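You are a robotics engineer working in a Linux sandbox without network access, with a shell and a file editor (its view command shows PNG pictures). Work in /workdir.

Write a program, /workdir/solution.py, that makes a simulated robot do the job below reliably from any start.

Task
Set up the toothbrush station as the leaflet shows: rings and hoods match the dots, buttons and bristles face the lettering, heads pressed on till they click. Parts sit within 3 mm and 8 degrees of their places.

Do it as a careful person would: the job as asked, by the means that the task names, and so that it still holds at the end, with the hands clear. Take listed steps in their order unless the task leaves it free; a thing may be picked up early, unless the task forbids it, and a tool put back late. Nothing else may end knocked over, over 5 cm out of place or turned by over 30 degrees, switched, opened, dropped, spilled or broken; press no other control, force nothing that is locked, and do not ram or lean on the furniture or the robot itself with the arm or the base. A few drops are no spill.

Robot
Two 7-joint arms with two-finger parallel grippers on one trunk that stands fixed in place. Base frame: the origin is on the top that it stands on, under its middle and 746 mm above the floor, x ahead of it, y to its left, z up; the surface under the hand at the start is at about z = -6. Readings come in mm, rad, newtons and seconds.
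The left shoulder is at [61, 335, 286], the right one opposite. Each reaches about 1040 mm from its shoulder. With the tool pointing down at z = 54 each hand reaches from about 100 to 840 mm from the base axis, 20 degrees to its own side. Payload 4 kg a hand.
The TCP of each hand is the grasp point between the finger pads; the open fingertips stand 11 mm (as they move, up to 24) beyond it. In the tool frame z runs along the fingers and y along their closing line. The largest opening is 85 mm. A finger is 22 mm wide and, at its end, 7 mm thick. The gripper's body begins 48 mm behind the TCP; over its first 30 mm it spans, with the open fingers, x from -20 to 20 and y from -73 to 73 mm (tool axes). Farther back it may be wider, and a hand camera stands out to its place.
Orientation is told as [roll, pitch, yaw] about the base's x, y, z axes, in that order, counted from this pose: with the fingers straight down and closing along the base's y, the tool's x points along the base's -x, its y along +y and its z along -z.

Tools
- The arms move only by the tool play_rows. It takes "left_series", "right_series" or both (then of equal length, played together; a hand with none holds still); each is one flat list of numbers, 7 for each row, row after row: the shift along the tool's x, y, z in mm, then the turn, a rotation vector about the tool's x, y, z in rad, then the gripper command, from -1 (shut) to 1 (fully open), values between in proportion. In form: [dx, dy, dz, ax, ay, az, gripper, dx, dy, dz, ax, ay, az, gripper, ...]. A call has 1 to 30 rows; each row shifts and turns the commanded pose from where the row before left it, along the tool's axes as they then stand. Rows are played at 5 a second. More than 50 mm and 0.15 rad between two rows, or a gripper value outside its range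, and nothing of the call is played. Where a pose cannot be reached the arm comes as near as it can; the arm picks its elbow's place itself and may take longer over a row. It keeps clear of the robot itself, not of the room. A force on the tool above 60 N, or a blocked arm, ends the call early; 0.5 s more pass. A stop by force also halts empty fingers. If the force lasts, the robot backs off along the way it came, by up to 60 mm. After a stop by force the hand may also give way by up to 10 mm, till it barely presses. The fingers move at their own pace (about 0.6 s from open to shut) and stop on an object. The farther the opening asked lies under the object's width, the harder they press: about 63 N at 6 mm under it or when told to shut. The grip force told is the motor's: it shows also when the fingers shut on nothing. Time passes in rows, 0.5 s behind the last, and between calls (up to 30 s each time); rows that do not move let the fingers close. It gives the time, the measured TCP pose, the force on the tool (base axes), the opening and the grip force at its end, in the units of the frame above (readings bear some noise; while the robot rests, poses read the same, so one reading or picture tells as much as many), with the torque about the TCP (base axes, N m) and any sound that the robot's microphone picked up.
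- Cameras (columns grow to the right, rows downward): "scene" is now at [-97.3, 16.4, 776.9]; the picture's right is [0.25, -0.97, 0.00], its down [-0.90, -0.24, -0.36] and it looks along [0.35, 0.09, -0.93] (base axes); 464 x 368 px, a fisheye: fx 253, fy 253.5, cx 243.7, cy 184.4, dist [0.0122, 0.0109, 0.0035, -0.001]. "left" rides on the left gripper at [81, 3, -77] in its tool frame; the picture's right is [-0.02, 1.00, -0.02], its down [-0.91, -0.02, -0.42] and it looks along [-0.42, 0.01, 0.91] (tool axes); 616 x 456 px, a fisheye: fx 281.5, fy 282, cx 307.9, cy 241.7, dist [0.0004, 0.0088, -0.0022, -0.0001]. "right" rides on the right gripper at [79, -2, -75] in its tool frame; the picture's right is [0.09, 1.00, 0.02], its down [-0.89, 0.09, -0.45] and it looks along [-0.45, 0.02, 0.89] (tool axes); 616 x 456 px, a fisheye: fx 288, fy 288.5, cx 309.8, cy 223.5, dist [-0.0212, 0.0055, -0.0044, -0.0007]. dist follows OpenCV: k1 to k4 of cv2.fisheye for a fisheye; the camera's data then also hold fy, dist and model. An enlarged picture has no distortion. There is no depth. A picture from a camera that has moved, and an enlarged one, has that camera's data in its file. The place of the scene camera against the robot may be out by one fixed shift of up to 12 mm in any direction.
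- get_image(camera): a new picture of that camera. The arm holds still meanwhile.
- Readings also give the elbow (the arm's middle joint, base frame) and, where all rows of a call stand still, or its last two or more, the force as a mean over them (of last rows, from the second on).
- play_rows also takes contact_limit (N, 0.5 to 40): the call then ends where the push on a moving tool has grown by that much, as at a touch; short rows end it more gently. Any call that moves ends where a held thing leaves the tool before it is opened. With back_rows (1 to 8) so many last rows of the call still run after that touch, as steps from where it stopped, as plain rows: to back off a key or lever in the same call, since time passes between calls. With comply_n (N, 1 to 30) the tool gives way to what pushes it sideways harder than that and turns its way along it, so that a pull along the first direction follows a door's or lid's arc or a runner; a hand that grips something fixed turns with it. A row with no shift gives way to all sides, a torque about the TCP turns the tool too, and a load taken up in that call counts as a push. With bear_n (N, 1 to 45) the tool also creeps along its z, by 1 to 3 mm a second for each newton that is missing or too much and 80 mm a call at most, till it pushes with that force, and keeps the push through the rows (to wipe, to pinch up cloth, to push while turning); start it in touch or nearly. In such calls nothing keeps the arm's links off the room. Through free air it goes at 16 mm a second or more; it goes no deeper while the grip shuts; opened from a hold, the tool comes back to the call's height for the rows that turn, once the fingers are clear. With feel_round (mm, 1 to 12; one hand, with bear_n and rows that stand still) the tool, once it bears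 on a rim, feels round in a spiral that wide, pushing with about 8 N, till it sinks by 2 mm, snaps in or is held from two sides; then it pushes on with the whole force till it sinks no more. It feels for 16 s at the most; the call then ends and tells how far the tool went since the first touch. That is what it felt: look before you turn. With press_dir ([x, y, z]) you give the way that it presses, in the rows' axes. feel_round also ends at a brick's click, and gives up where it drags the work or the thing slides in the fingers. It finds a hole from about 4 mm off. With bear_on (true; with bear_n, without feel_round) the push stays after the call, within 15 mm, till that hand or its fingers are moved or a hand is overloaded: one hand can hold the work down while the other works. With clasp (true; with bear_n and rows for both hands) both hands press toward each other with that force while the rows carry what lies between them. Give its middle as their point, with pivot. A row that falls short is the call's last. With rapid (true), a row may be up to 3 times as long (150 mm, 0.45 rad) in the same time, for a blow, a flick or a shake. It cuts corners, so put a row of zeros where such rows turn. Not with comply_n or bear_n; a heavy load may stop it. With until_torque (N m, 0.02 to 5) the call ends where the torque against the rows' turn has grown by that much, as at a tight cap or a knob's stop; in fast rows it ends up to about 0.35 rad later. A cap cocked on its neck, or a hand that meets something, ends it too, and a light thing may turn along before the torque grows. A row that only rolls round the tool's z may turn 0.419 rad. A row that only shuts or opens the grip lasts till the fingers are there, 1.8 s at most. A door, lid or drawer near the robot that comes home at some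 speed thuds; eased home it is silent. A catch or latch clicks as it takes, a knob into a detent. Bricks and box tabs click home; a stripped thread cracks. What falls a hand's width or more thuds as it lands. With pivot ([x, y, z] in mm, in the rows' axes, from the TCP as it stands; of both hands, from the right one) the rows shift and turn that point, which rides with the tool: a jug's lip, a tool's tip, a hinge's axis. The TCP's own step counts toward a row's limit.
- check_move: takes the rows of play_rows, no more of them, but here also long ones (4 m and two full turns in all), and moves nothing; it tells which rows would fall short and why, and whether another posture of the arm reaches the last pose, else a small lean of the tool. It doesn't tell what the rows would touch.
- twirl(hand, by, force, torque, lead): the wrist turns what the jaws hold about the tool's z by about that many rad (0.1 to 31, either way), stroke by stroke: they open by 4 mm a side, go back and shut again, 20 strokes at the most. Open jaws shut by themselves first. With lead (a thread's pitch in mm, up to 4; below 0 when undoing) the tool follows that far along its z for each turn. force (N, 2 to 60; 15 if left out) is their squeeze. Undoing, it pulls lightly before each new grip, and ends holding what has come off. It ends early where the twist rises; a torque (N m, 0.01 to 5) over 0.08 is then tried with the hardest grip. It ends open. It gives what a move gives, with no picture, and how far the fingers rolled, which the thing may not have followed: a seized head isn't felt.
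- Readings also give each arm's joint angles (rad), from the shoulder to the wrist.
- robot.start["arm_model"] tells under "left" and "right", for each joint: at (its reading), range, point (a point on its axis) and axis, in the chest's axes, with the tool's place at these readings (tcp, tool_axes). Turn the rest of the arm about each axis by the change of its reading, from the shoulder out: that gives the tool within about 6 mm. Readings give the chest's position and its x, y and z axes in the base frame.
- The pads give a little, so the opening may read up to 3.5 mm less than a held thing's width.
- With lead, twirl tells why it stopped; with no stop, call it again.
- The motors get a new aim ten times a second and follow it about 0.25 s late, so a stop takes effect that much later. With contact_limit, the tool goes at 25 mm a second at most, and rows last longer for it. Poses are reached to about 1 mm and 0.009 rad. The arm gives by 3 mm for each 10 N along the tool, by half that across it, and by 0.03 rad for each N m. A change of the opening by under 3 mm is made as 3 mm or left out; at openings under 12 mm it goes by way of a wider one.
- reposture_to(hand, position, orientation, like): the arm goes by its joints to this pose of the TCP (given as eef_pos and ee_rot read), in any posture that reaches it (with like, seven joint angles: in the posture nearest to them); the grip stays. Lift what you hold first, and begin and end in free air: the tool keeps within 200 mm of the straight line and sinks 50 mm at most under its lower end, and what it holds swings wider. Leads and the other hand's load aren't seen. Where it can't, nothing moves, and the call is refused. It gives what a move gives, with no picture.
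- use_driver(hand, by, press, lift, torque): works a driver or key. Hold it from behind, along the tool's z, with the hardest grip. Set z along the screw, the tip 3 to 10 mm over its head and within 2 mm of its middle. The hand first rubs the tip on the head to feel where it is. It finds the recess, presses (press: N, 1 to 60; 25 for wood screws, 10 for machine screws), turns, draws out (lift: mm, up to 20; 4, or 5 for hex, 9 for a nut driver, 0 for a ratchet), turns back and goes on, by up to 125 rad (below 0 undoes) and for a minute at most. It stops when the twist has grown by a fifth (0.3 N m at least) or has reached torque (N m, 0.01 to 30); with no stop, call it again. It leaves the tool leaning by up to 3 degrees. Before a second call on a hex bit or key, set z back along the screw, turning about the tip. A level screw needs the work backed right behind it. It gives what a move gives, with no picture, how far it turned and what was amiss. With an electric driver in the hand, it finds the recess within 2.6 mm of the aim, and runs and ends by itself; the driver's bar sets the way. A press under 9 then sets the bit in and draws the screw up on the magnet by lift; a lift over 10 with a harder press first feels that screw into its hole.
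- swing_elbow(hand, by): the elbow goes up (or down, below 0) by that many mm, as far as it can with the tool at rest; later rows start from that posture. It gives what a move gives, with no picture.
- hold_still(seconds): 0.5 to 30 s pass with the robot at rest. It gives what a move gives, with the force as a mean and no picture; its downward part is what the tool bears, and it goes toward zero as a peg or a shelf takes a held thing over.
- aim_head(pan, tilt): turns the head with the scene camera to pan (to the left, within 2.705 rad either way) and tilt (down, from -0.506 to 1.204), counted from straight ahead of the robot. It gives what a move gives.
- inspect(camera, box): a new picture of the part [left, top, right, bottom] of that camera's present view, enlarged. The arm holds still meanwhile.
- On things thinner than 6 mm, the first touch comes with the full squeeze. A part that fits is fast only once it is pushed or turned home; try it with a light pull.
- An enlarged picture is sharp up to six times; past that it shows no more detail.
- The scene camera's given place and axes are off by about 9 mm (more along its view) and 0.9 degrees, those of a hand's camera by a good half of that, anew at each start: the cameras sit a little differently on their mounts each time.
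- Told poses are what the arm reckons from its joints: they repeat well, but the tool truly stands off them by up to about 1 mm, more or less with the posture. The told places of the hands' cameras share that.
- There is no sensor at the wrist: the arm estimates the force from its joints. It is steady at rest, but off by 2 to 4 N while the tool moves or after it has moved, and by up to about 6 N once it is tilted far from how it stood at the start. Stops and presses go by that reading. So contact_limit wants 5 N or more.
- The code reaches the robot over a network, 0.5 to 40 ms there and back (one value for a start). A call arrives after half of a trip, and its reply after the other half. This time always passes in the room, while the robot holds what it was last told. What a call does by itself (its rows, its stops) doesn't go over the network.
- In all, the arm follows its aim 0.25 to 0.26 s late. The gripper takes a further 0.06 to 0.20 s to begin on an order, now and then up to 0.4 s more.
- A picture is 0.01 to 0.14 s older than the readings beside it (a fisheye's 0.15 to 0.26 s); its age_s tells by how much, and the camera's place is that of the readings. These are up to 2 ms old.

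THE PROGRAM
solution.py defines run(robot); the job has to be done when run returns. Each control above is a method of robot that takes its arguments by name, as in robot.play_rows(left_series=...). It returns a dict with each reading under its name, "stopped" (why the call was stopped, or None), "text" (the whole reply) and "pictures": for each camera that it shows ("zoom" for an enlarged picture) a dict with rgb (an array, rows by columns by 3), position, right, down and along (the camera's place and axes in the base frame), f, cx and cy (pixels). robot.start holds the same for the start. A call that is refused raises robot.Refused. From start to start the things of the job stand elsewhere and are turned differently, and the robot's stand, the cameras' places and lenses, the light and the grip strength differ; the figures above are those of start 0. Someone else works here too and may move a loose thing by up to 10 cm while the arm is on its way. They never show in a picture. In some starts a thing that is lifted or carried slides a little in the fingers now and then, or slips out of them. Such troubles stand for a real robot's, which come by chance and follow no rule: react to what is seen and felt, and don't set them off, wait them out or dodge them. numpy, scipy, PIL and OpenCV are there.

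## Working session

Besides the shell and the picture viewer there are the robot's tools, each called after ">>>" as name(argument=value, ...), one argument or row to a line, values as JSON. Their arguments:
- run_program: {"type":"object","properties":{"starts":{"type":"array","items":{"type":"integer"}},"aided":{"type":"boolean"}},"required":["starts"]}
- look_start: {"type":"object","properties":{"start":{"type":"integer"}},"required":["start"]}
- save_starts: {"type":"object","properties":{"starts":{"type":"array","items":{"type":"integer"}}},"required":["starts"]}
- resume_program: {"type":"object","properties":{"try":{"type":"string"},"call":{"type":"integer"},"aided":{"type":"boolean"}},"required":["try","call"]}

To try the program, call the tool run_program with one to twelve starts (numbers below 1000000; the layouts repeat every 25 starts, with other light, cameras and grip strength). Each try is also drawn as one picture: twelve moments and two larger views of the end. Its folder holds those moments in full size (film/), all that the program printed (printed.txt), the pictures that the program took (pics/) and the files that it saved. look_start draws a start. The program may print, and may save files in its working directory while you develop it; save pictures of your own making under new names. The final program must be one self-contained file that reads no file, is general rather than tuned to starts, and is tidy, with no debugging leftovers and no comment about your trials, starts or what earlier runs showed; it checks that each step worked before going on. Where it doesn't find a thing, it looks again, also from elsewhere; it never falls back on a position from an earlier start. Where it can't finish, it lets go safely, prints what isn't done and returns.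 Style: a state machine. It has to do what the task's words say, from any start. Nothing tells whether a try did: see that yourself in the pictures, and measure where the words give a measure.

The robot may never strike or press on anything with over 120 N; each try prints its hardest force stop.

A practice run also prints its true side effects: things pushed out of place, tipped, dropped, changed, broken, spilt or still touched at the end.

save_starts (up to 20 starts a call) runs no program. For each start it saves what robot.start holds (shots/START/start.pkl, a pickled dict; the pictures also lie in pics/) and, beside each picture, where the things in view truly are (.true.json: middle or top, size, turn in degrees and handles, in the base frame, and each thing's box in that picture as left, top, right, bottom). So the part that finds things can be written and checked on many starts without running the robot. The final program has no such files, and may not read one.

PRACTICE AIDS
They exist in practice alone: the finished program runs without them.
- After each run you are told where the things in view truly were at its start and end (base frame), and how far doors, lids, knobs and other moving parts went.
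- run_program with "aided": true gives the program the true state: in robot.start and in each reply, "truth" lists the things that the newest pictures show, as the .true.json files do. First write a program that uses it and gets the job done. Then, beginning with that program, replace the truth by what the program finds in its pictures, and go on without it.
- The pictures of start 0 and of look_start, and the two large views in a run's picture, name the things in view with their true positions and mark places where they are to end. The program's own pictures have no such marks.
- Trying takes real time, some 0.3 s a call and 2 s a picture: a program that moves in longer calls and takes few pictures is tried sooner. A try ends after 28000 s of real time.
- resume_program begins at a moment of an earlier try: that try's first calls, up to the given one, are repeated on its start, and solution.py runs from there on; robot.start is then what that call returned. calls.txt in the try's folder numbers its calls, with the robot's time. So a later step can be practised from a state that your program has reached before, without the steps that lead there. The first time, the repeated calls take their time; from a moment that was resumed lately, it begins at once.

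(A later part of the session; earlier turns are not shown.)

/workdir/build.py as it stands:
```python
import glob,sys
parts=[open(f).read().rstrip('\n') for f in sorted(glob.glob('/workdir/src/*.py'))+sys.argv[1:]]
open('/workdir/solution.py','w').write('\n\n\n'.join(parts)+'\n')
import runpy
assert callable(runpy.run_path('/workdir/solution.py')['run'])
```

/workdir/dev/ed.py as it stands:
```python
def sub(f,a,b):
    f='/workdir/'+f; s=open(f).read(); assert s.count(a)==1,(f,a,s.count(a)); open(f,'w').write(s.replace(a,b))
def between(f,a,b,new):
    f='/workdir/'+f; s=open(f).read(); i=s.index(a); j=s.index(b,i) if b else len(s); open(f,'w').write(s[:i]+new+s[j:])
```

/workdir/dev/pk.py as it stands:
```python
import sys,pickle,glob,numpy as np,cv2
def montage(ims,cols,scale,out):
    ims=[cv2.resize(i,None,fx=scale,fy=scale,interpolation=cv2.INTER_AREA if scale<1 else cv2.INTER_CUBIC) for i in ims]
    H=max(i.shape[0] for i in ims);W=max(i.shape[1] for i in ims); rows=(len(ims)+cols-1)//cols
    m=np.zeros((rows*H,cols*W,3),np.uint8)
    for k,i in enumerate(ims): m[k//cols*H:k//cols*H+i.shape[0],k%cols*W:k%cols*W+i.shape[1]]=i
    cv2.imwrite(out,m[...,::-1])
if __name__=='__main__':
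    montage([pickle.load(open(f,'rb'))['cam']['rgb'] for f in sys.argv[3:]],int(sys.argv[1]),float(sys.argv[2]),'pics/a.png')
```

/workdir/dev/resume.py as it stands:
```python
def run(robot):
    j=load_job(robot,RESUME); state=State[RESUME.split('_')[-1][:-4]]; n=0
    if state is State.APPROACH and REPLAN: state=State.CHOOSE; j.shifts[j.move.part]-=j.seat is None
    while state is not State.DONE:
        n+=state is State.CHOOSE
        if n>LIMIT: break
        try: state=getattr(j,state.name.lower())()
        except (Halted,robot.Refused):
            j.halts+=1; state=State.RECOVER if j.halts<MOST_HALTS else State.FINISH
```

>>> run_program(
  starts=[306,308,309,310,311,312],
)

```text
start 306: the program ran to its end; ended at 1158 s after 800 calls; force stops 0; side effects: none; picture: runs/077_start306/film.png
truly, at the start (base frame, mm): toothbrush handle middle [221.0, 325.0, 82.0], turned -79.0 degrees; red hood middle [126.0, -112.0, 14.0], turned 24.0 degrees; toothbrush handle middle [202.0, 275.0, 82.0], turned -103.0 degrees; yellow ring middle [370.0, -305.0, 4.0], turned 172.0 degrees; yellow hood middle [124.0, -232.0, 14.0], turned 63.0 degrees; toothbrush handle middle [182.0, 226.0, 82.0], turned -119.0 degrees; green hood middle [236.0, -517.0, 14.0], turned -2.0 degrees; toothbrush handle middle [163.0, 176.0, 82.0], turned 12.0 degrees; blue ring middle [151.0, -278.0, 14.0], turned 43.0 degrees; blue hood middle [326.0, -388.0, 14.0], turned 70.0 degrees; rinsing beaker middle [387.0, 133.0, 37.0], turned -67.0 degrees; rinsing beaker middle [482.0, 333.0, 37.0], turned -174.0 degrees; floss tray middle [386.0, -81.0, 16.0], turned 95.0 degrees; sand timer middle [393.0, 218.0, 34.0], turned -68.0 degrees; brush head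 middle [265.0, -328.0, 47.0], turned -80.0 degrees; brush head middle [275.0, -371.0, 47.0], turned -99.0 degrees
truly, at the end (base frame, mm): toothbrush handle middle [317.0, -3.0, 88.0], turned -99.0 degrees; red ring middle [317.0, -3.0, 137.0], turned 17.0 degrees; red hood middle [314.0, -1.0, 205.0], turned 81.0 degrees; toothbrush handle middle [308.0, -50.0, 88.0], turned -101.0 degrees; yellow ring middle [308.0, -50.0, 137.0], turned -141.0 degrees; yellow hood middle [305.0, -49.0, 205.0], turned 81.0 degrees; toothbrush handle middle [302.0, -96.0, 88.0], turned -101.0 degrees; green ring middle [302.0, -96.0, 137.0], turned 116.0 degrees; green hood middle [298.0, -95.0, 204.0], turned 80.0 degrees; toothbrush handle middle [294.0, -143.0, 88.0], turned -101.0 degrees; blue ring middle [294.0, -143.0, 137.0], turned -27.0 degrees; blue hood middle [290.0, -142.0, 204.0], turned 81.0 degrees; rinsing beaker middle [258.0, -195.0, 48.0], turned -106.0 degrees; rinsing beaker middle [299.0, 57.0, 48.0], turned 132.0 degrees; floss tray middle [249.0, -35.0, 27.0], turned 81.0 degrees; sand timer middle [233.0, -130.0, 45.0], turned -122.0 degrees
The toothbrush station is set up.

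start 308: the program ran to its end; ended at 1191 s after 800 calls; force stops 0; side effects: none; picture: runs/077_start308/film.png
truly, at the start (base frame, mm): toothbrush handle middle [314.0, 412.0, 76.0], turned 43.0 degrees; red ring middle [430.0, -170.0, -1.0], turned -17.0 degrees; red hood middle [153.0, -220.0, 9.0], turned -13.0 degrees; toothbrush handle middle [299.0, 362.0, 76.0], turned 169.0 degrees; yellow ring middle [210.0, -135.0, -1.0], turned -17.0 degrees; yellow hood middle [209.0, -476.0, 9.0], turned 161.0 degrees; toothbrush handle middle [285.0, 312.0, 76.0], turned 83.0 degrees; green ring middle [128.0, -389.0, -1.0], turned 160.0 degrees; green hood middle [389.0, -491.0, 9.0], turned -62.0 degrees; toothbrush handle middle [270.0, 261.0, 77.0], turned -3.0 degrees; blue ring middle [214.0, -337.0, -1.0], turned 73.0 degrees; blue hood middle [228.0, -390.0, 9.0], turned -16.0 degrees; rinsing beaker middle [144.0, 50.0, 32.0], turned 126.0 degrees; rinsing beaker middle [419.0, 311.0, 32.0], turned -179.0 degrees; floss tray middle [575.0, -340.0, 11.0], turned 164.0 degrees; sand timer middle [67.0, 225.0, 29.0], turned -105.0 degrees
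truly, at the end (base frame, mm): toothbrush handle middle [339.0, -37.0, 82.0], turned -86.0 degrees; red ring middle [330.0, 56.0, 130.0], turned -10.0 degrees; red hood middle [326.0, 57.0, 198.0], turned 95.0 degrees; toothbrush handle middle [343.0, -84.0, 82.0], turned -86.0 degrees; yellow ring middle [335.0, 9.0, 130.0], turned 2.0 degrees; yellow hood middle [330.0, 10.0, 197.0], turned -85.0 degrees; toothbrush handle middle [335.0, 10.0, 82.0], turned -86.0 degrees; green ring middle [339.0, -37.0, 130.0], turned 122.0 degrees; green hood middle [335.0, -36.0, 197.0], turned 94.0 degrees; toothbrush handle middle [330.0, 57.0, 82.0], turned -85.0 degrees; blue ring middle [343.0, -83.0, 130.0], turned -30.0 degrees; blue hood middle [339.0, -84.0, 197.0], turned -85.0 degrees; rinsing beaker middle [322.0, -142.0, 43.0], turned 118.0 degrees; rinsing beaker middle [301.0, 110.0, 43.0], turned 140.0 degrees; floss tray middle [274.0, 9.0, 22.0], turned -86.0 degrees; sand timer middle [283.0, -86.0, 40.0], turned 19.0 degrees
The toothbrush station is set up.

start 309: the program ran to its end; ended at 1592 s after 1000 calls; force stops 0; side effects: none; picture: runs/077_start309/film.png
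truly, at the start (base frame, mm): toothbrush handle middle [217.0, 455.0, 78.0], turned -91.0 degrees; red ring middle [219.0, -255.0, -5.0], turned 44.0 degrees; red hood middle [261.0, -434.0, 15.0], turned -108.0 degrees; toothbrush handle middle [231.0, 400.0, 78.0], turned 76.0 degrees; yellow ring middle [207.0, -67.0, -5.0], turned -39.0 degrees; yellow hood middle [403.0, -425.0, 15.0], turned 171.0 degrees; toothbrush handle middle [244.0, 345.0, 78.0], turned -85.0 degrees; green ring middle [100.0, -223.0, -5.0], turned -64.0 degrees; green hood middle [155.0, -103.0, 6.0], turned -166.0 degrees; toothbrush handle middle [257.0, 290.0, 78.0], turned 6.0 degrees; blue ring middle [401.0, 49.0, -5.0], turned 167.0 degrees; blue hood middle [464.0, -401.0, 6.0], turned 40.0 degrees; rinsing beaker middle [384.0, 377.0, 30.0], turned -9.0 degrees; rinsing beaker middle [381.0, 302.0, 30.0], turned 152.0 degrees; floss tray middle [583.0, -283.0, 8.0], turned 145.0 degrees; sand timer middle [167.0, -4.0, 27.0], turned 154.0 degrees
truly, at the end (base frame, mm): toothbrush handle middle [332.0, 32.0, 84.0], turned -90.0 degrees; red ring middle [329.0, 83.0, 137.0], turned -28.0 degrees; red hood middle [324.0, 82.0, 208.0], turned -87.0 degrees; toothbrush handle middle [335.0, -18.0, 84.0], turned -87.0 degrees; yellow ring middle [332.0, 32.0, 137.0], turned -6.0 degrees; yellow hood middle [327.0, 32.0, 208.0], turned -87.0 degrees; toothbrush handle middle [337.0, -70.0, 84.0], turned -86.0 degrees; green ring middle [335.0, -18.0, 137.0], turned 179.0 degrees; green hood middle [331.0, -19.0, 208.0], turned -86.0 degrees; toothbrush handle middle [328.0, 82.0, 84.0], turned -85.0 degrees; blue ring middle [337.0, -70.0, 137.0], turned 125.0 degrees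; blue hood middle [333.0, -70.0, 208.0], turned 93.0 degrees; rinsing beaker middle [296.0, 139.0, 43.0], turned -65.0 degrees; rinsing beaker middle [314.0, -131.0, 43.0], turned 137.0 degrees; floss tray middle [266.0, 32.0, 20.0], turned -86.0 degrees; sand timer middle [272.0, -71.0, 39.0], turned 128.0 degrees
The toothbrush station is set up.

start 310: the program ran to its end; ended at 1215 s after 834 calls; force stops 0; side effects: none; picture: runs/077_start310/film.png
truly, at the start (base frame, mm): toothbrush handle middle [186.0, 301.0, 85.0], turned -118.0 degrees; red ring middle [453.0, -119.0, -1.0], turned 167.0 degrees; red hood middle [435.0, -411.0, 10.0], turned -40.0 degrees; toothbrush handle middle [189.0, 243.0, 85.0], turned -98.0 degrees; yellow ring middle [486.0, -411.0, -1.0], turned -61.0 degrees; yellow hood middle [235.0, -379.0, 10.0], turned 175.0 degrees; toothbrush handle middle [193.0, 184.0, 85.0], turned -164.0 degrees; green ring middle [432.0, -228.0, -1.0], turned 98.0 degrees; green hood middle [197.0, -54.0, 10.0], turned 149.0 degrees; toothbrush handle middle [196.0, 126.0, 85.0], turned -146.0 degrees; blue ring middle [646.0, -267.0, -1.0], turned -27.0 degrees; blue hood middle [227.0, -198.0, 10.0], turned 30.0 degrees; rinsing beaker middle [393.0, 287.0, 35.0], turned 75.0 degrees; rinsing beaker middle [566.0, 293.0, 35.0], turned 67.0 degrees; floss tray middle [498.0, -312.0, 12.0], turned -86.0 degrees; sand timer middle [258.0, 342.0, 32.0], turned 130.0 degrees
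truly, at the end (base frame, mm): toothbrush handle middle [367.0, 57.0, 91.0], turned -92.0 degrees; red ring middle [367.0, 57.0, 145.0], turned -179.0 degrees; red hood middle [363.0, 58.0, 219.0], turned 89.0 degrees; toothbrush handle middle [367.0, 5.0, 91.0], turned -92.0 degrees; yellow ring middle [367.0, 5.0, 145.0], turned -2.0 degrees; yellow hood middle [362.0, 4.0, 219.0], turned -92.0 degrees; toothbrush handle middle [365.0, -48.0, 91.0], turned -92.0 degrees; green ring middle [365.0, -48.0, 145.0], turned 127.0 degrees; green hood middle [361.0, -47.0, 219.0], turned 89.0 degrees; toothbrush handle middle [364.0, -99.0, 91.0], turned -91.0 degrees; blue ring middle [364.0, -99.0, 145.0], turned 18.0 degrees; blue hood middle [359.0, -100.0, 219.0], turned -91.0 degrees; rinsing beaker middle [334.0, -160.0, 48.0], turned 14.0 degrees; rinsing beaker middle [339.0, 120.0, 48.0], turned -42.0 degrees; floss tray middle [299.0, 12.0, 25.0], turned 89.0 degrees; sand timer middle [297.0, -94.0, 44.0], turned 69.0 degrees
The toothbrush station is set up.

start 311: the program ran to its end; ended at 1780 s after 1069 calls; force stops 0; side effects: none; picture: runs/077_start311/film.png
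truly, at the start (base frame, mm): toothbrush handle middle [227.0, 442.0, 84.0], turned 140.0 degrees; red ring middle [412.0, -193.0, 1.0], turned -65.0 degrees; red hood middle [237.0, -490.0, 11.0], turned -89.0 degrees; toothbrush handle middle [220.0, 386.0, 83.0], turned 4.0 degrees; yellow ring middle [12.0, -209.0, 1.0], turned -45.0 degrees; yellow hood middle [484.0, -288.0, 11.0], turned -169.0 degrees; toothbrush handle middle [213.0, 330.0, 83.0], turned 74.0 degrees; green ring middle [158.0, -159.0, 1.0], turned -41.0 degrees; green hood middle [507.0, -244.0, 11.0], turned 117.0 degrees; toothbrush handle middle [207.0, 275.0, 86.0], turned 115.0 degrees; blue ring middle [65.0, -120.0, 1.0], turned 45.0 degrees; blue hood middle [182.0, -425.0, 11.0], turned 78.0 degrees; rinsing beaker middle [139.0, 195.0, 36.0], turned 26.0 degrees; rinsing beaker middle [420.0, 440.0, 36.0], turned 86.0 degrees; floss tray middle [465.0, -374.0, 14.0], turned -160.0 degrees; sand timer middle [146.0, 383.0, 33.0], turned -62.0 degrees
truly, at the end (base frame, mm): toothbrush handle middle [309.0, 36.0, 89.0], turned -83.0 degrees; red ring middle [302.0, 84.0, 141.0], turned 2.0 degrees; red hood middle [298.0, 85.0, 213.0], turned 96.0 degrees; toothbrush handle middle [319.0, -65.0, 89.0], turned -84.0 degrees; yellow ring middle [309.0, 35.0, 141.0], turned 110.0 degrees; yellow hood middle [305.0, 35.0, 212.0], turned -84.0 degrees; toothbrush handle middle [302.0, 84.0, 89.0], turned -84.0 degrees; green ring middle [312.0, -15.0, 141.0], turned -78.0 degrees; green hood middle [309.0, -15.0, 212.0], turned -84.0 degrees; toothbrush handle middle [313.0, -15.0, 89.0], turned -83.0 degrees; blue ring middle [319.0, -65.0, 141.0], turned -1.0 degrees; blue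 hood middle [313.0, -65.0, 212.0], turned -84.0 degrees; rinsing beaker middle [269.0, 142.0, 48.0], turned -43.0 degrees; rinsing beaker middle [298.0, -127.0, 48.0], turned 2.0 degrees; floss tray middle [243.0, 34.0, 26.0], turned -84.0 degrees; sand timer middle [254.0, -69.0, 45.0], turned -71.0 degrees
The toothbrush station is set up.

start 312: the program ran to its end; ended at 1315 s after 885 calls; force stops 0; side effects: none; picture: runs/077_start312/film.png
truly, at the start (base frame, mm): toothbrush handle middle [230.0, 492.0, 83.0], turned 90.0 degrees; red ring middle [568.0, -167.0, -2.0], turned 98.0 degrees; red hood middle [165.0, 16.0, 8.0], turned 50.0 degrees; toothbrush handle middle [250.0, 437.0, 83.0], turned 55.0 degrees; yellow ring middle [223.0, -312.0, -2.0], turned -38.0 degrees; yellow hood middle [488.0, -165.0, 8.0], turned 105.0 degrees; toothbrush handle middle [270.0, 383.0, 83.0], turned -63.0 degrees; green ring middle [176.0, -321.0, -2.0], turned -63.0 degrees; green hood middle [175.0, -222.0, 8.0], turned -167.0 degrees; toothbrush handle middle [290.0, 328.0, 83.0], turned 53.0 degrees; blue ring middle [409.0, 43.0, -2.0], turned 127.0 degrees; blue hood middle [155.0, -64.0, 8.0], turned -99.0 degrees; rinsing beaker middle [406.0, 374.0, 34.0], turned 20.0 degrees; rinsing beaker middle [503.0, 476.0, 34.0], turned 159.0 degrees; floss tray middle [518.0, -253.0, 11.0], turned -60.0 degrees; sand timer middle [137.0, 430.0, 31.0], turned -119.0 degrees
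truly, at the end (base frame, mm): toothbrush handle middle [326.0, 53.0, 89.0], turned -94.0 degrees; red ring middle [332.0, 155.0, 143.0], turned -176.0 degrees; red hood middle [328.0, 155.0, 217.0], turned 86.0 degrees; toothbrush handle middle [332.0, 155.0, 89.0], turned -94.0 degrees; yellow ring middle [329.0, 103.0, 143.0], turned -89.0 degrees; yellow hood middle [325.0, 104.0, 217.0], turned 86.0 degrees; toothbrush handle middle [330.0, 104.0, 89.0], turned -94.0 degrees; green ring middle [326.0, 53.0, 143.0], turned -143.0 degrees; green hood middle [322.0, 53.0, 217.0], turned -94.0 degrees; toothbrush handle middle [321.0, 0.0, 89.0], turned -93.0 degrees; blue ring middle [321.0, 1.0, 143.0], turned 138.0 degrees; blue hood middle [317.0, 0.0, 217.0], turned -94.0 degrees; rinsing beaker middle [289.0, -58.0, 46.0], turned -59.0 degrees; rinsing beaker middle [309.0, 220.0, 46.0], turned 125.0 degrees; floss tray middle [263.0, 115.0, 23.0], turned 86.0 degrees; sand timer middle [255.0, 8.0, 43.0], turned 147.0 degrees
The toothbrush station is set up.
```

```bash
cd /workdir && python rep.py 077 1500
```

```text
## 077_start306
DET#629 head r23; wall 1142 cpu 120
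## 077_start308
approach>SEARCH#500; found blue ring (217 -267 -4 | 0/0); wall 1137 cpu 112
## 077_start309
SLIP carry#396; found handle (366 231 5 | -174/90); DET#516 handle l40; DET#561 handle l23; approach>SEARCH#567; found handle (136 260 5 | -1/90); BAD handle[ 1 0 -0 ] -5/0; wall 1468 cpu 216
## 077_start310
wall 1168 cpu 117
## 077_start311
DET#329 handle l13; DET#354 timer l31
SLIP carry#634; found yellow ring (171 -45 6 | -65/90); DET#667 yellow ring l29; grasp>SEARCH#700; found yellow ring (125 -181 6 | 48/90); DET#711 yellow ring l30
SLIP carry#745; found yellow ring (131 259 4 | -67/73); DET#764 yellow ring l36; grasp>SEARCH#791; found yellow ring (367 375 -4 | 0/0); wall 1765 cpu 370
## 077_start312
DET#147 timer l19; wall 1267 cpu 125
```

>>> run_program(
  starts=[313,314,315,316,317,318],
)

```text
start 313: the program ran to its end; ended at 2457 s after 1552 calls; force stops 0; side effects: none; picture: runs/078_start313/film.png
truly, at the start (base frame, mm): toothbrush handle middle [466.0, 468.0, 79.0], turned -59.0 degrees; red ring middle [148.0, -80.0, 0.0], turned -38.0 degrees; red hood middle [287.0, -80.0, 10.0], turned -102.0 degrees; toothbrush handle middle [428.0, 432.0, 78.0], turned -13.0 degrees; yellow ring middle [308.0, -282.0, 6.0], turned -37.0 degrees; yellow hood middle [153.0, -328.0, 10.0], turned 121.0 degrees; toothbrush handle middle [389.0, 395.0, 78.0], turned -130.0 degrees; green ring middle [307.0, -426.0, 0.0], turned 114.0 degrees; green hood middle [331.0, -343.0, 10.0], turned 10.0 degrees; toothbrush handle middle [350.0, 358.0, 78.0], turned 57.0 degrees; blue ring middle [223.0, -325.0, 6.0], turned -14.0 degrees; blue hood middle [130.0, -200.0, 10.0], turned -68.0 degrees; rinsing beaker middle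 [672.0, 426.0, 33.0], turned 106.0 degrees; rinsing beaker middle [553.0, 433.0, 33.0], turned 73.0 degrees; floss tray middle [421.0, -232.0, 12.0], turned 96.0 degrees; sand timer middle [352.0, 549.0, 30.0], turned 163.0 degrees
truly, at the end (base frame, mm): toothbrush handle middle [384.0, 182.0, 84.0], turned -108.0 degrees; red ring middle [384.0, 182.0, 133.0], turned -88.0 degrees; red hood middle [381.0, 183.0, 201.0], turned 72.0 degrees; toothbrush handle middle [370.0, 137.0, 84.0], turned -108.0 degrees; yellow ring middle [309.0, -282.0, 7.0], turned -43.0 degrees; yellow hood middle [171.0, 135.0, 5.0], turned -91.0 degrees; toothbrush handle middle [356.0, 92.0, 84.0], turned -107.0 degrees; green ring middle [355.0, 91.0, 133.0], turned -127.0 degrees; green hood middle [352.0, 94.0, 201.0], turned 72.0 degrees; toothbrush handle middle [340.0, 46.0, 84.0], turned -109.0 degrees; blue ring middle [340.0, 46.0, 133.0], turned 169.0 degrees; blue hood middle [335.0, 49.0, 201.0], turned 72.0 degrees; rinsing beaker middle [377.0, 245.0, 45.0], turned 73.0 degrees; rinsing beaker middle [297.0, 1.0, 45.0], turned 10.0 degrees; floss tray middle [313.0, 161.0, 24.0], turned 72.0 degrees; sand timer middle [282.0, 69.0, 42.0], turned 85.0 degrees
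Not in place: yellow ring, head, yellow hood

start 314: the program ran to its end; ended at 1348 s after 875 calls; force stops 0; side effects: none; picture: runs/078_start314/film.png
truly, at the start (base frame, mm): toothbrush handle middle [258.0, 431.0, 80.0], turned -34.0 degrees; red ring middle [256.0, -403.0, 2.0], turned -67.0 degrees; red hood middle [423.0, -205.0, 22.0], turned 78.0 degrees; toothbrush handle middle [280.0, 382.0, 80.0], turned 0.0 degrees; yellow ring middle [225.0, -21.0, 2.0], turned 36.0 degrees; yellow hood middle [442.0, -67.0, 11.0], turned -123.0 degrees; toothbrush handle middle [303.0, 334.0, 80.0], turned 23.0 degrees; green ring middle [163.0, -261.0, 2.0], turned -104.0 degrees; green hood middle [409.0, 46.0, 11.0], turned -88.0 degrees; toothbrush handle middle [325.0, 285.0, 80.0], turned 18.0 degrees; blue ring middle [214.0, -98.0, 2.0], turned 93.0 degrees; blue hood middle [561.0, -167.0, 11.0], turned -73.0 degrees; rinsing beaker middle [355.0, 521.0, 35.0], turned -46.0 degrees; rinsing beaker middle [431.0, 342.0, 35.0], turned -160.0 degrees; floss tray middle [550.0, -269.0, 14.0], turned -109.0 degrees; sand timer middle [452.0, 450.0, 32.0], turned -109.0 degrees
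truly, at the end (base frame, mm): toothbrush handle middle [342.0, 30.0, 86.0], turned -83.0 degrees; red ring middle [328.0, 125.0, 136.0], turned 81.0 degrees; red hood middle [325.0, 126.0, 204.0], turned 99.0 degrees; toothbrush handle middle [329.0, 125.0, 86.0], turned -83.0 degrees; yellow ring middle [335.0, 78.0, 136.0], turned 167.0 degrees; yellow hood middle [331.0, 77.0, 204.0], turned -82.0 degrees; toothbrush handle middle [335.0, 78.0, 86.0], turned -82.0 degrees; green ring middle [342.0, 30.0, 136.0], turned 128.0 degrees; green hood middle [338.0, 30.0, 204.0], turned 98.0 degrees; toothbrush handle middle [349.0, -17.0, 86.0], turned -83.0 degrees; blue ring middle [349.0, -18.0, 136.0], turned 118.0 degrees; blue hood middle [345.0, -17.0, 204.0], turned 98.0 degrees; rinsing beaker middle [294.0, 178.0, 46.0], turned -113.0 degrees; rinsing beaker middle [332.0, -77.0, 46.0], turned 138.0 degrees; floss tray middle [274.0, 74.0, 25.0], turned -82.0 degrees; sand timer middle [287.0, -23.0, 43.0], turned -176.0 degrees
The toothbrush station is set up.

start 315: the program ran to its end; ended at 1177 s after 787 calls; force stops 0; side effects: none; picture: runs/078_start315/film.png
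truly, at the start (base frame, mm): toothbrush handle middle [178.0, 348.0, 81.0], turned 81.0 degrees; red ring middle [468.0, -133.0, -3.0], turned -47.0 degrees; red hood middle [602.0, -413.0, 8.0], turned 123.0 degrees; toothbrush handle middle [194.0, 294.0, 82.0], turned -176.0 degrees; yellow ring middle [531.0, -247.0, -3.0], turned -107.0 degrees; yellow hood middle [274.0, -395.0, 8.0], turned -91.0 degrees; toothbrush handle middle [210.0, 239.0, 83.0], turned -42.0 degrees; green ring middle [293.0, -547.0, -3.0], turned 152.0 degrees; green hood middle [214.0, -25.0, 8.0], turned -106.0 degrees; toothbrush handle middle [226.0, 185.0, 81.0], turned 15.0 degrees; blue ring middle [511.0, -203.0, -3.0], turned -132.0 degrees; blue hood middle [234.0, -261.0, 8.0], turned -122.0 degrees; rinsing beaker middle [445.0, 362.0, 33.0], turned -139.0 degrees; rinsing beaker middle [360.0, 334.0, 33.0], turned -156.0 degrees; floss tray middle [544.0, -403.0, 10.0], turned 110.0 degrees; sand timer middle [323.0, 272.0, 29.0], turned -128.0 degrees
truly, at the end (base frame, mm): toothbrush handle middle [366.0, -54.0, 87.0], turned -78.0 degrees; red ring middle [355.0, -4.0, 140.0], turned 40.0 degrees; red hood middle [351.0, -4.0, 212.0], turned -78.0 degrees; toothbrush handle middle [355.0, -4.0, 87.0], turned -78.0 degrees; yellow ring middle [365.0, -54.0, 140.0], turned -65.0 degrees; yellow hood middle [361.0, -54.0, 213.0], turned -78.0 degrees; toothbrush handle middle [376.0, -103.0, 87.0], turned -79.0 degrees; green ring middle [376.0, -103.0, 140.0], turned -92.0 degrees; green hood middle [372.0, -103.0, 212.0], turned -78.0 degrees; toothbrush handle middle [387.0, -153.0, 87.0], turned -78.0 degrees; blue ring middle [386.0, -153.0, 140.0], turned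 -166.0 degrees; blue hood middle [383.0, -153.0, 212.0], turned -78.0 degrees; rinsing beaker middle [316.0, 51.0, 45.0], turned 173.0 degrees; rinsing beaker middle [372.0, -217.0, 45.0], turned 141.0 degrees; floss tray middle [300.0, -61.0, 22.0], turned -78.0 degrees; sand timer middle [323.0, -163.0, 42.0], turned 169.0 degrees
The toothbrush station is set up.

start 316: the program ran to its end; ended at 1552 s after 997 calls; force stops 0; side effects: none; picture: runs/078_start316/film.png
truly, at the start (base frame, mm): toothbrush handle middle [311.0, 570.0, 81.0], turned 20.0 degrees; red ring middle [260.0, -106.0, 14.0], turned 87.0 degrees; red hood middle [491.0, -217.0, 13.0], turned -15.0 degrees; toothbrush handle middle [302.0, 517.0, 81.0], turned -1.0 degrees; yellow ring middle [182.0, -156.0, 14.0], turned -164.0 degrees; yellow hood middle [192.0, -329.0, 13.0], turned -129.0 degrees; toothbrush handle middle [294.0, 465.0, 81.0], turned -131.0 degrees; green ring middle [157.0, -51.0, 4.0], turned -83.0 degrees; green hood middle [242.0, 173.0, 13.0], turned 145.0 degrees; toothbrush handle middle [286.0, 413.0, 81.0], turned -127.0 degrees; blue ring middle [343.0, -323.0, 4.0], turned 93.0 degrees; blue hood middle [384.0, -67.0, 13.0], turned 133.0 degrees; rinsing beaker middle [664.0, 349.0, 36.0], turned 23.0 degrees; rinsing beaker middle [530.0, 635.0, 36.0], turned 95.0 degrees; floss tray middle [362.0, -222.0, 16.0], turned -119.0 degrees; sand timer middle [482.0, 375.0, 34.0], turned -18.0 degrees
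truly, at the end (base frame, mm): toothbrush handle middle [381.0, 215.0, 87.0], turned -96.0 degrees; red ring middle [381.0, 215.0, 136.0], turned -131.0 degrees; red hood middle [377.0, 216.0, 204.0], turned 84.0 degrees; toothbrush handle middle [376.0, 168.0, 87.0], turned -96.0 degrees; yellow ring middle [376.0, 169.0, 136.0], turned 85.0 degrees; yellow hood middle [371.0, 168.0, 204.0], turned 84.0 degrees; toothbrush handle middle [367.0, 74.0, 87.0], turned -97.0 degrees; green ring middle [371.0, 120.0, 136.0], turned -149.0 degrees; green hood middle [367.0, 121.0, 204.0], turned 84.0 degrees; toothbrush handle middle [371.0, 120.0, 87.0], turned -96.0 degrees; blue ring middle [367.0, 74.0, 136.0], turned 145.0 degrees; blue hood middle [363.0, 74.0, 204.0], turned 84.0 degrees; rinsing beaker middle [362.0, 274.0, 48.0], turned -58.0 degrees; rinsing beaker middle [334.0, 20.0, 48.0], turned 14.0 degrees; floss tray middle [316.0, 179.0, 27.0], turned -97.0 degrees; sand timer middle [306.0, 84.0, 45.0], turned -69.0 degrees
The toothbrush station is set up.

start 317: the program ran to its end; ended at 1276 s after 873 calls; force stops 0; side effects: none; picture: runs/078_start317/film.png
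truly, at the start (base frame, mm): toothbrush handle middle [261.0, 380.0, 79.0], turned -75.0 degrees; red ring middle [135.0, -391.0, -1.0], turned -36.0 degrees; red hood middle [154.0, -264.0, 9.0], turned 48.0 degrees; toothbrush handle middle [248.0, 327.0, 79.0], turned 174.0 degrees; yellow ring middle [406.0, -191.0, -1.0], turned -137.0 degrees; yellow hood middle [199.0, -101.0, 9.0], turned 90.0 degrees; toothbrush handle middle [235.0, 275.0, 79.0], turned 154.0 degrees; green ring middle [364.0, -239.0, 9.0], turned 140.0 degrees; green hood middle [225.0, -29.0, 9.0], turned -76.0 degrees; toothbrush handle middle [222.0, 222.0, 80.0], turned -136.0 degrees; blue hood middle [407.0, -379.0, 9.0], turned -68.0 degrees; rinsing beaker middle [448.0, 448.0, 33.0], turned 85.0 degrees; rinsing beaker middle [565.0, 320.0, 33.0], turned -128.0 degrees; floss tray middle [511.0, -358.0, 12.0], turned 35.0 degrees; sand timer middle [406.0, 365.0, 30.0], turned 96.0 degrees; brush head middle [349.0, -257.0, 43.0], turned -81.0 degrees
truly, at the end (base frame, mm): toothbrush handle middle [378.0, -13.0, 85.0], turned -98.0 degrees; red ring middle [392.0, 83.0, 135.0], turned 150.0 degrees; red hood middle [388.0, 82.0, 204.0], turned -99.0 degrees; toothbrush handle middle [393.0, 82.0, 85.0], turned -98.0 degrees; yellow ring middle [385.0, 35.0, 135.0], turned -161.0 degrees; yellow hood middle [381.0, 35.0, 204.0], turned 81.0 degrees; toothbrush handle middle [385.0, 35.0, 85.0], turned -100.0 degrees; green ring middle [377.0, -14.0, 135.0], turned 146.0 degrees; green hood middle [374.0, -13.0, 204.0], turned -99.0 degrees; toothbrush handle middle [370.0, -61.0, 85.0], turned -99.0 degrees; blue ring middle [370.0, -61.0, 135.0], turned 65.0 degrees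; blue hood middle [366.0, -61.0, 204.0], turned -99.0 degrees; rinsing beaker middle [376.0, 145.0, 45.0], turned 46.0 degrees; rinsing beaker middle [335.0, -114.0, 45.0], turned 178.0 degrees; floss tray middle [324.0, 49.0, 23.0], turned -99.0 degrees; sand timer middle [309.0, -48.0, 42.0], turned 42.0 degrees
The toothbrush station is set up.

start 318: the program ran to its end; ended at 1265 s after 804 calls; force stops 0; side effects: none; picture: runs/078_start318/film.png
truly, at the start (base frame, mm): toothbrush handle middle [103.0, 214.0, 76.0], turned -92.0 degrees; red ring middle [385.0, -83.0, -1.0], turned 9.0 degrees; red hood middle [434.0, -509.0, 3.0], turned -18.0 degrees; toothbrush handle middle [104.0, 161.0, 76.0], turned 105.0 degrees; yellow ring middle [273.0, -393.0, 8.0], turned -174.0 degrees; yellow hood middle [482.0, -461.0, 8.0], turned -17.0 degrees; toothbrush handle middle [105.0, 108.0, 78.0], turned 168.0 degrees; green ring middle [217.0, -594.0, -1.0], turned 129.0 degrees; green hood middle [169.0, -215.0, 8.0], turned -178.0 degrees; toothbrush handle middle [106.0, 55.0, 76.0], turned -120.0 degrees; blue ring middle [298.0, -561.0, -1.0], turned 98.0 degrees; blue hood middle [166.0, -386.0, 8.0], turned 48.0 degrees; rinsing beaker middle [330.0, 134.0, 31.0], turned -158.0 degrees; rinsing beaker middle [166.0, -103.0, 31.0], turned -9.0 degrees; floss tray middle [496.0, -377.0, 10.0], turned 20.0 degrees; sand timer middle [159.0, 294.0, 28.0], turned -151.0 degrees
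truly, at the end (base frame, mm): toothbrush handle middle [302.0, -41.0, 82.0], turned -85.0 degrees; red ring middle [302.0, -41.0, 131.0], turned 10.0 degrees; red hood middle [298.0, -42.0, 198.0], turned -85.0 degrees; toothbrush handle middle [310.0, -136.0, 82.0], turned -85.0 degrees; yellow ring middle [306.0, -90.0, 131.0], turned -49.0 degrees; yellow hood middle [302.0, -89.0, 199.0], turned 95.0 degrees; toothbrush handle middle [306.0, -89.0, 82.0], turned -85.0 degrees; green ring middle [311.0, -137.0, 131.0], turned -105.0 degrees; green hood middle [307.0, -136.0, 199.0], turned 95.0 degrees; toothbrush handle middle [315.0, -184.0, 82.0], turned -83.0 degrees; blue ring middle [314.0, -183.0, 131.0], turned -134.0 degrees; blue hood middle [311.0, -184.0, 199.0], turned 95.0 degrees; rinsing beaker middle [272.0, 13.0, 43.0], turned 178.0 degrees; rinsing beaker middle [295.0, -242.0, 43.0], turned -4.0 degrees; floss tray middle [245.0, -89.0, 22.0], turned 95.0 degrees; sand timer middle [254.0, -185.0, 40.0], turned -86.0 degrees
The toothbrush station is set up.
```

```bash
cd /workdir && python rep.py 078 1500
```

```text
## 078_start313
approach>SEARCH#546; found red ring (199 -15 -5 | 0/0); DET#581 yellow ring r41; REACH approach#585 the arm would meet the robot's body; DET#587 yellow ring r45; insert>AIM#624x5; verify>SEARCH#658; found yellow ring (170 147 6 | 0/90); approach>SEARCH#704; missing ring yellow []; search>SURVEY#752; found yellow ring (170 147 5 | 0/92); approach>SEARCH#865; wall 2108 cpu 311
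## 078_start314
DET#131 green hood r9
SLIP carry#586; found yellow ring (240 -14 -2 | 0/0); insert>AIM#730; wall 1182 cpu 114
## 078_start315
wall 1075 cpu 106
## 078_start316
== #540 handle WRENCH left cost 9 tilt 0 0 w 24 39 grasp [ -0 3 112] (308 565 5 | -22/0) cpu 0; DET#843 head r18; wall 1332 cpu 129
## 078_start317
wall 1195 cpu 128
## 078_start318
approach>SEARCH#151; found tray (583 -379 -6 | 19/0); DET#753 red hood r22; wall 1111 cpu 118
```

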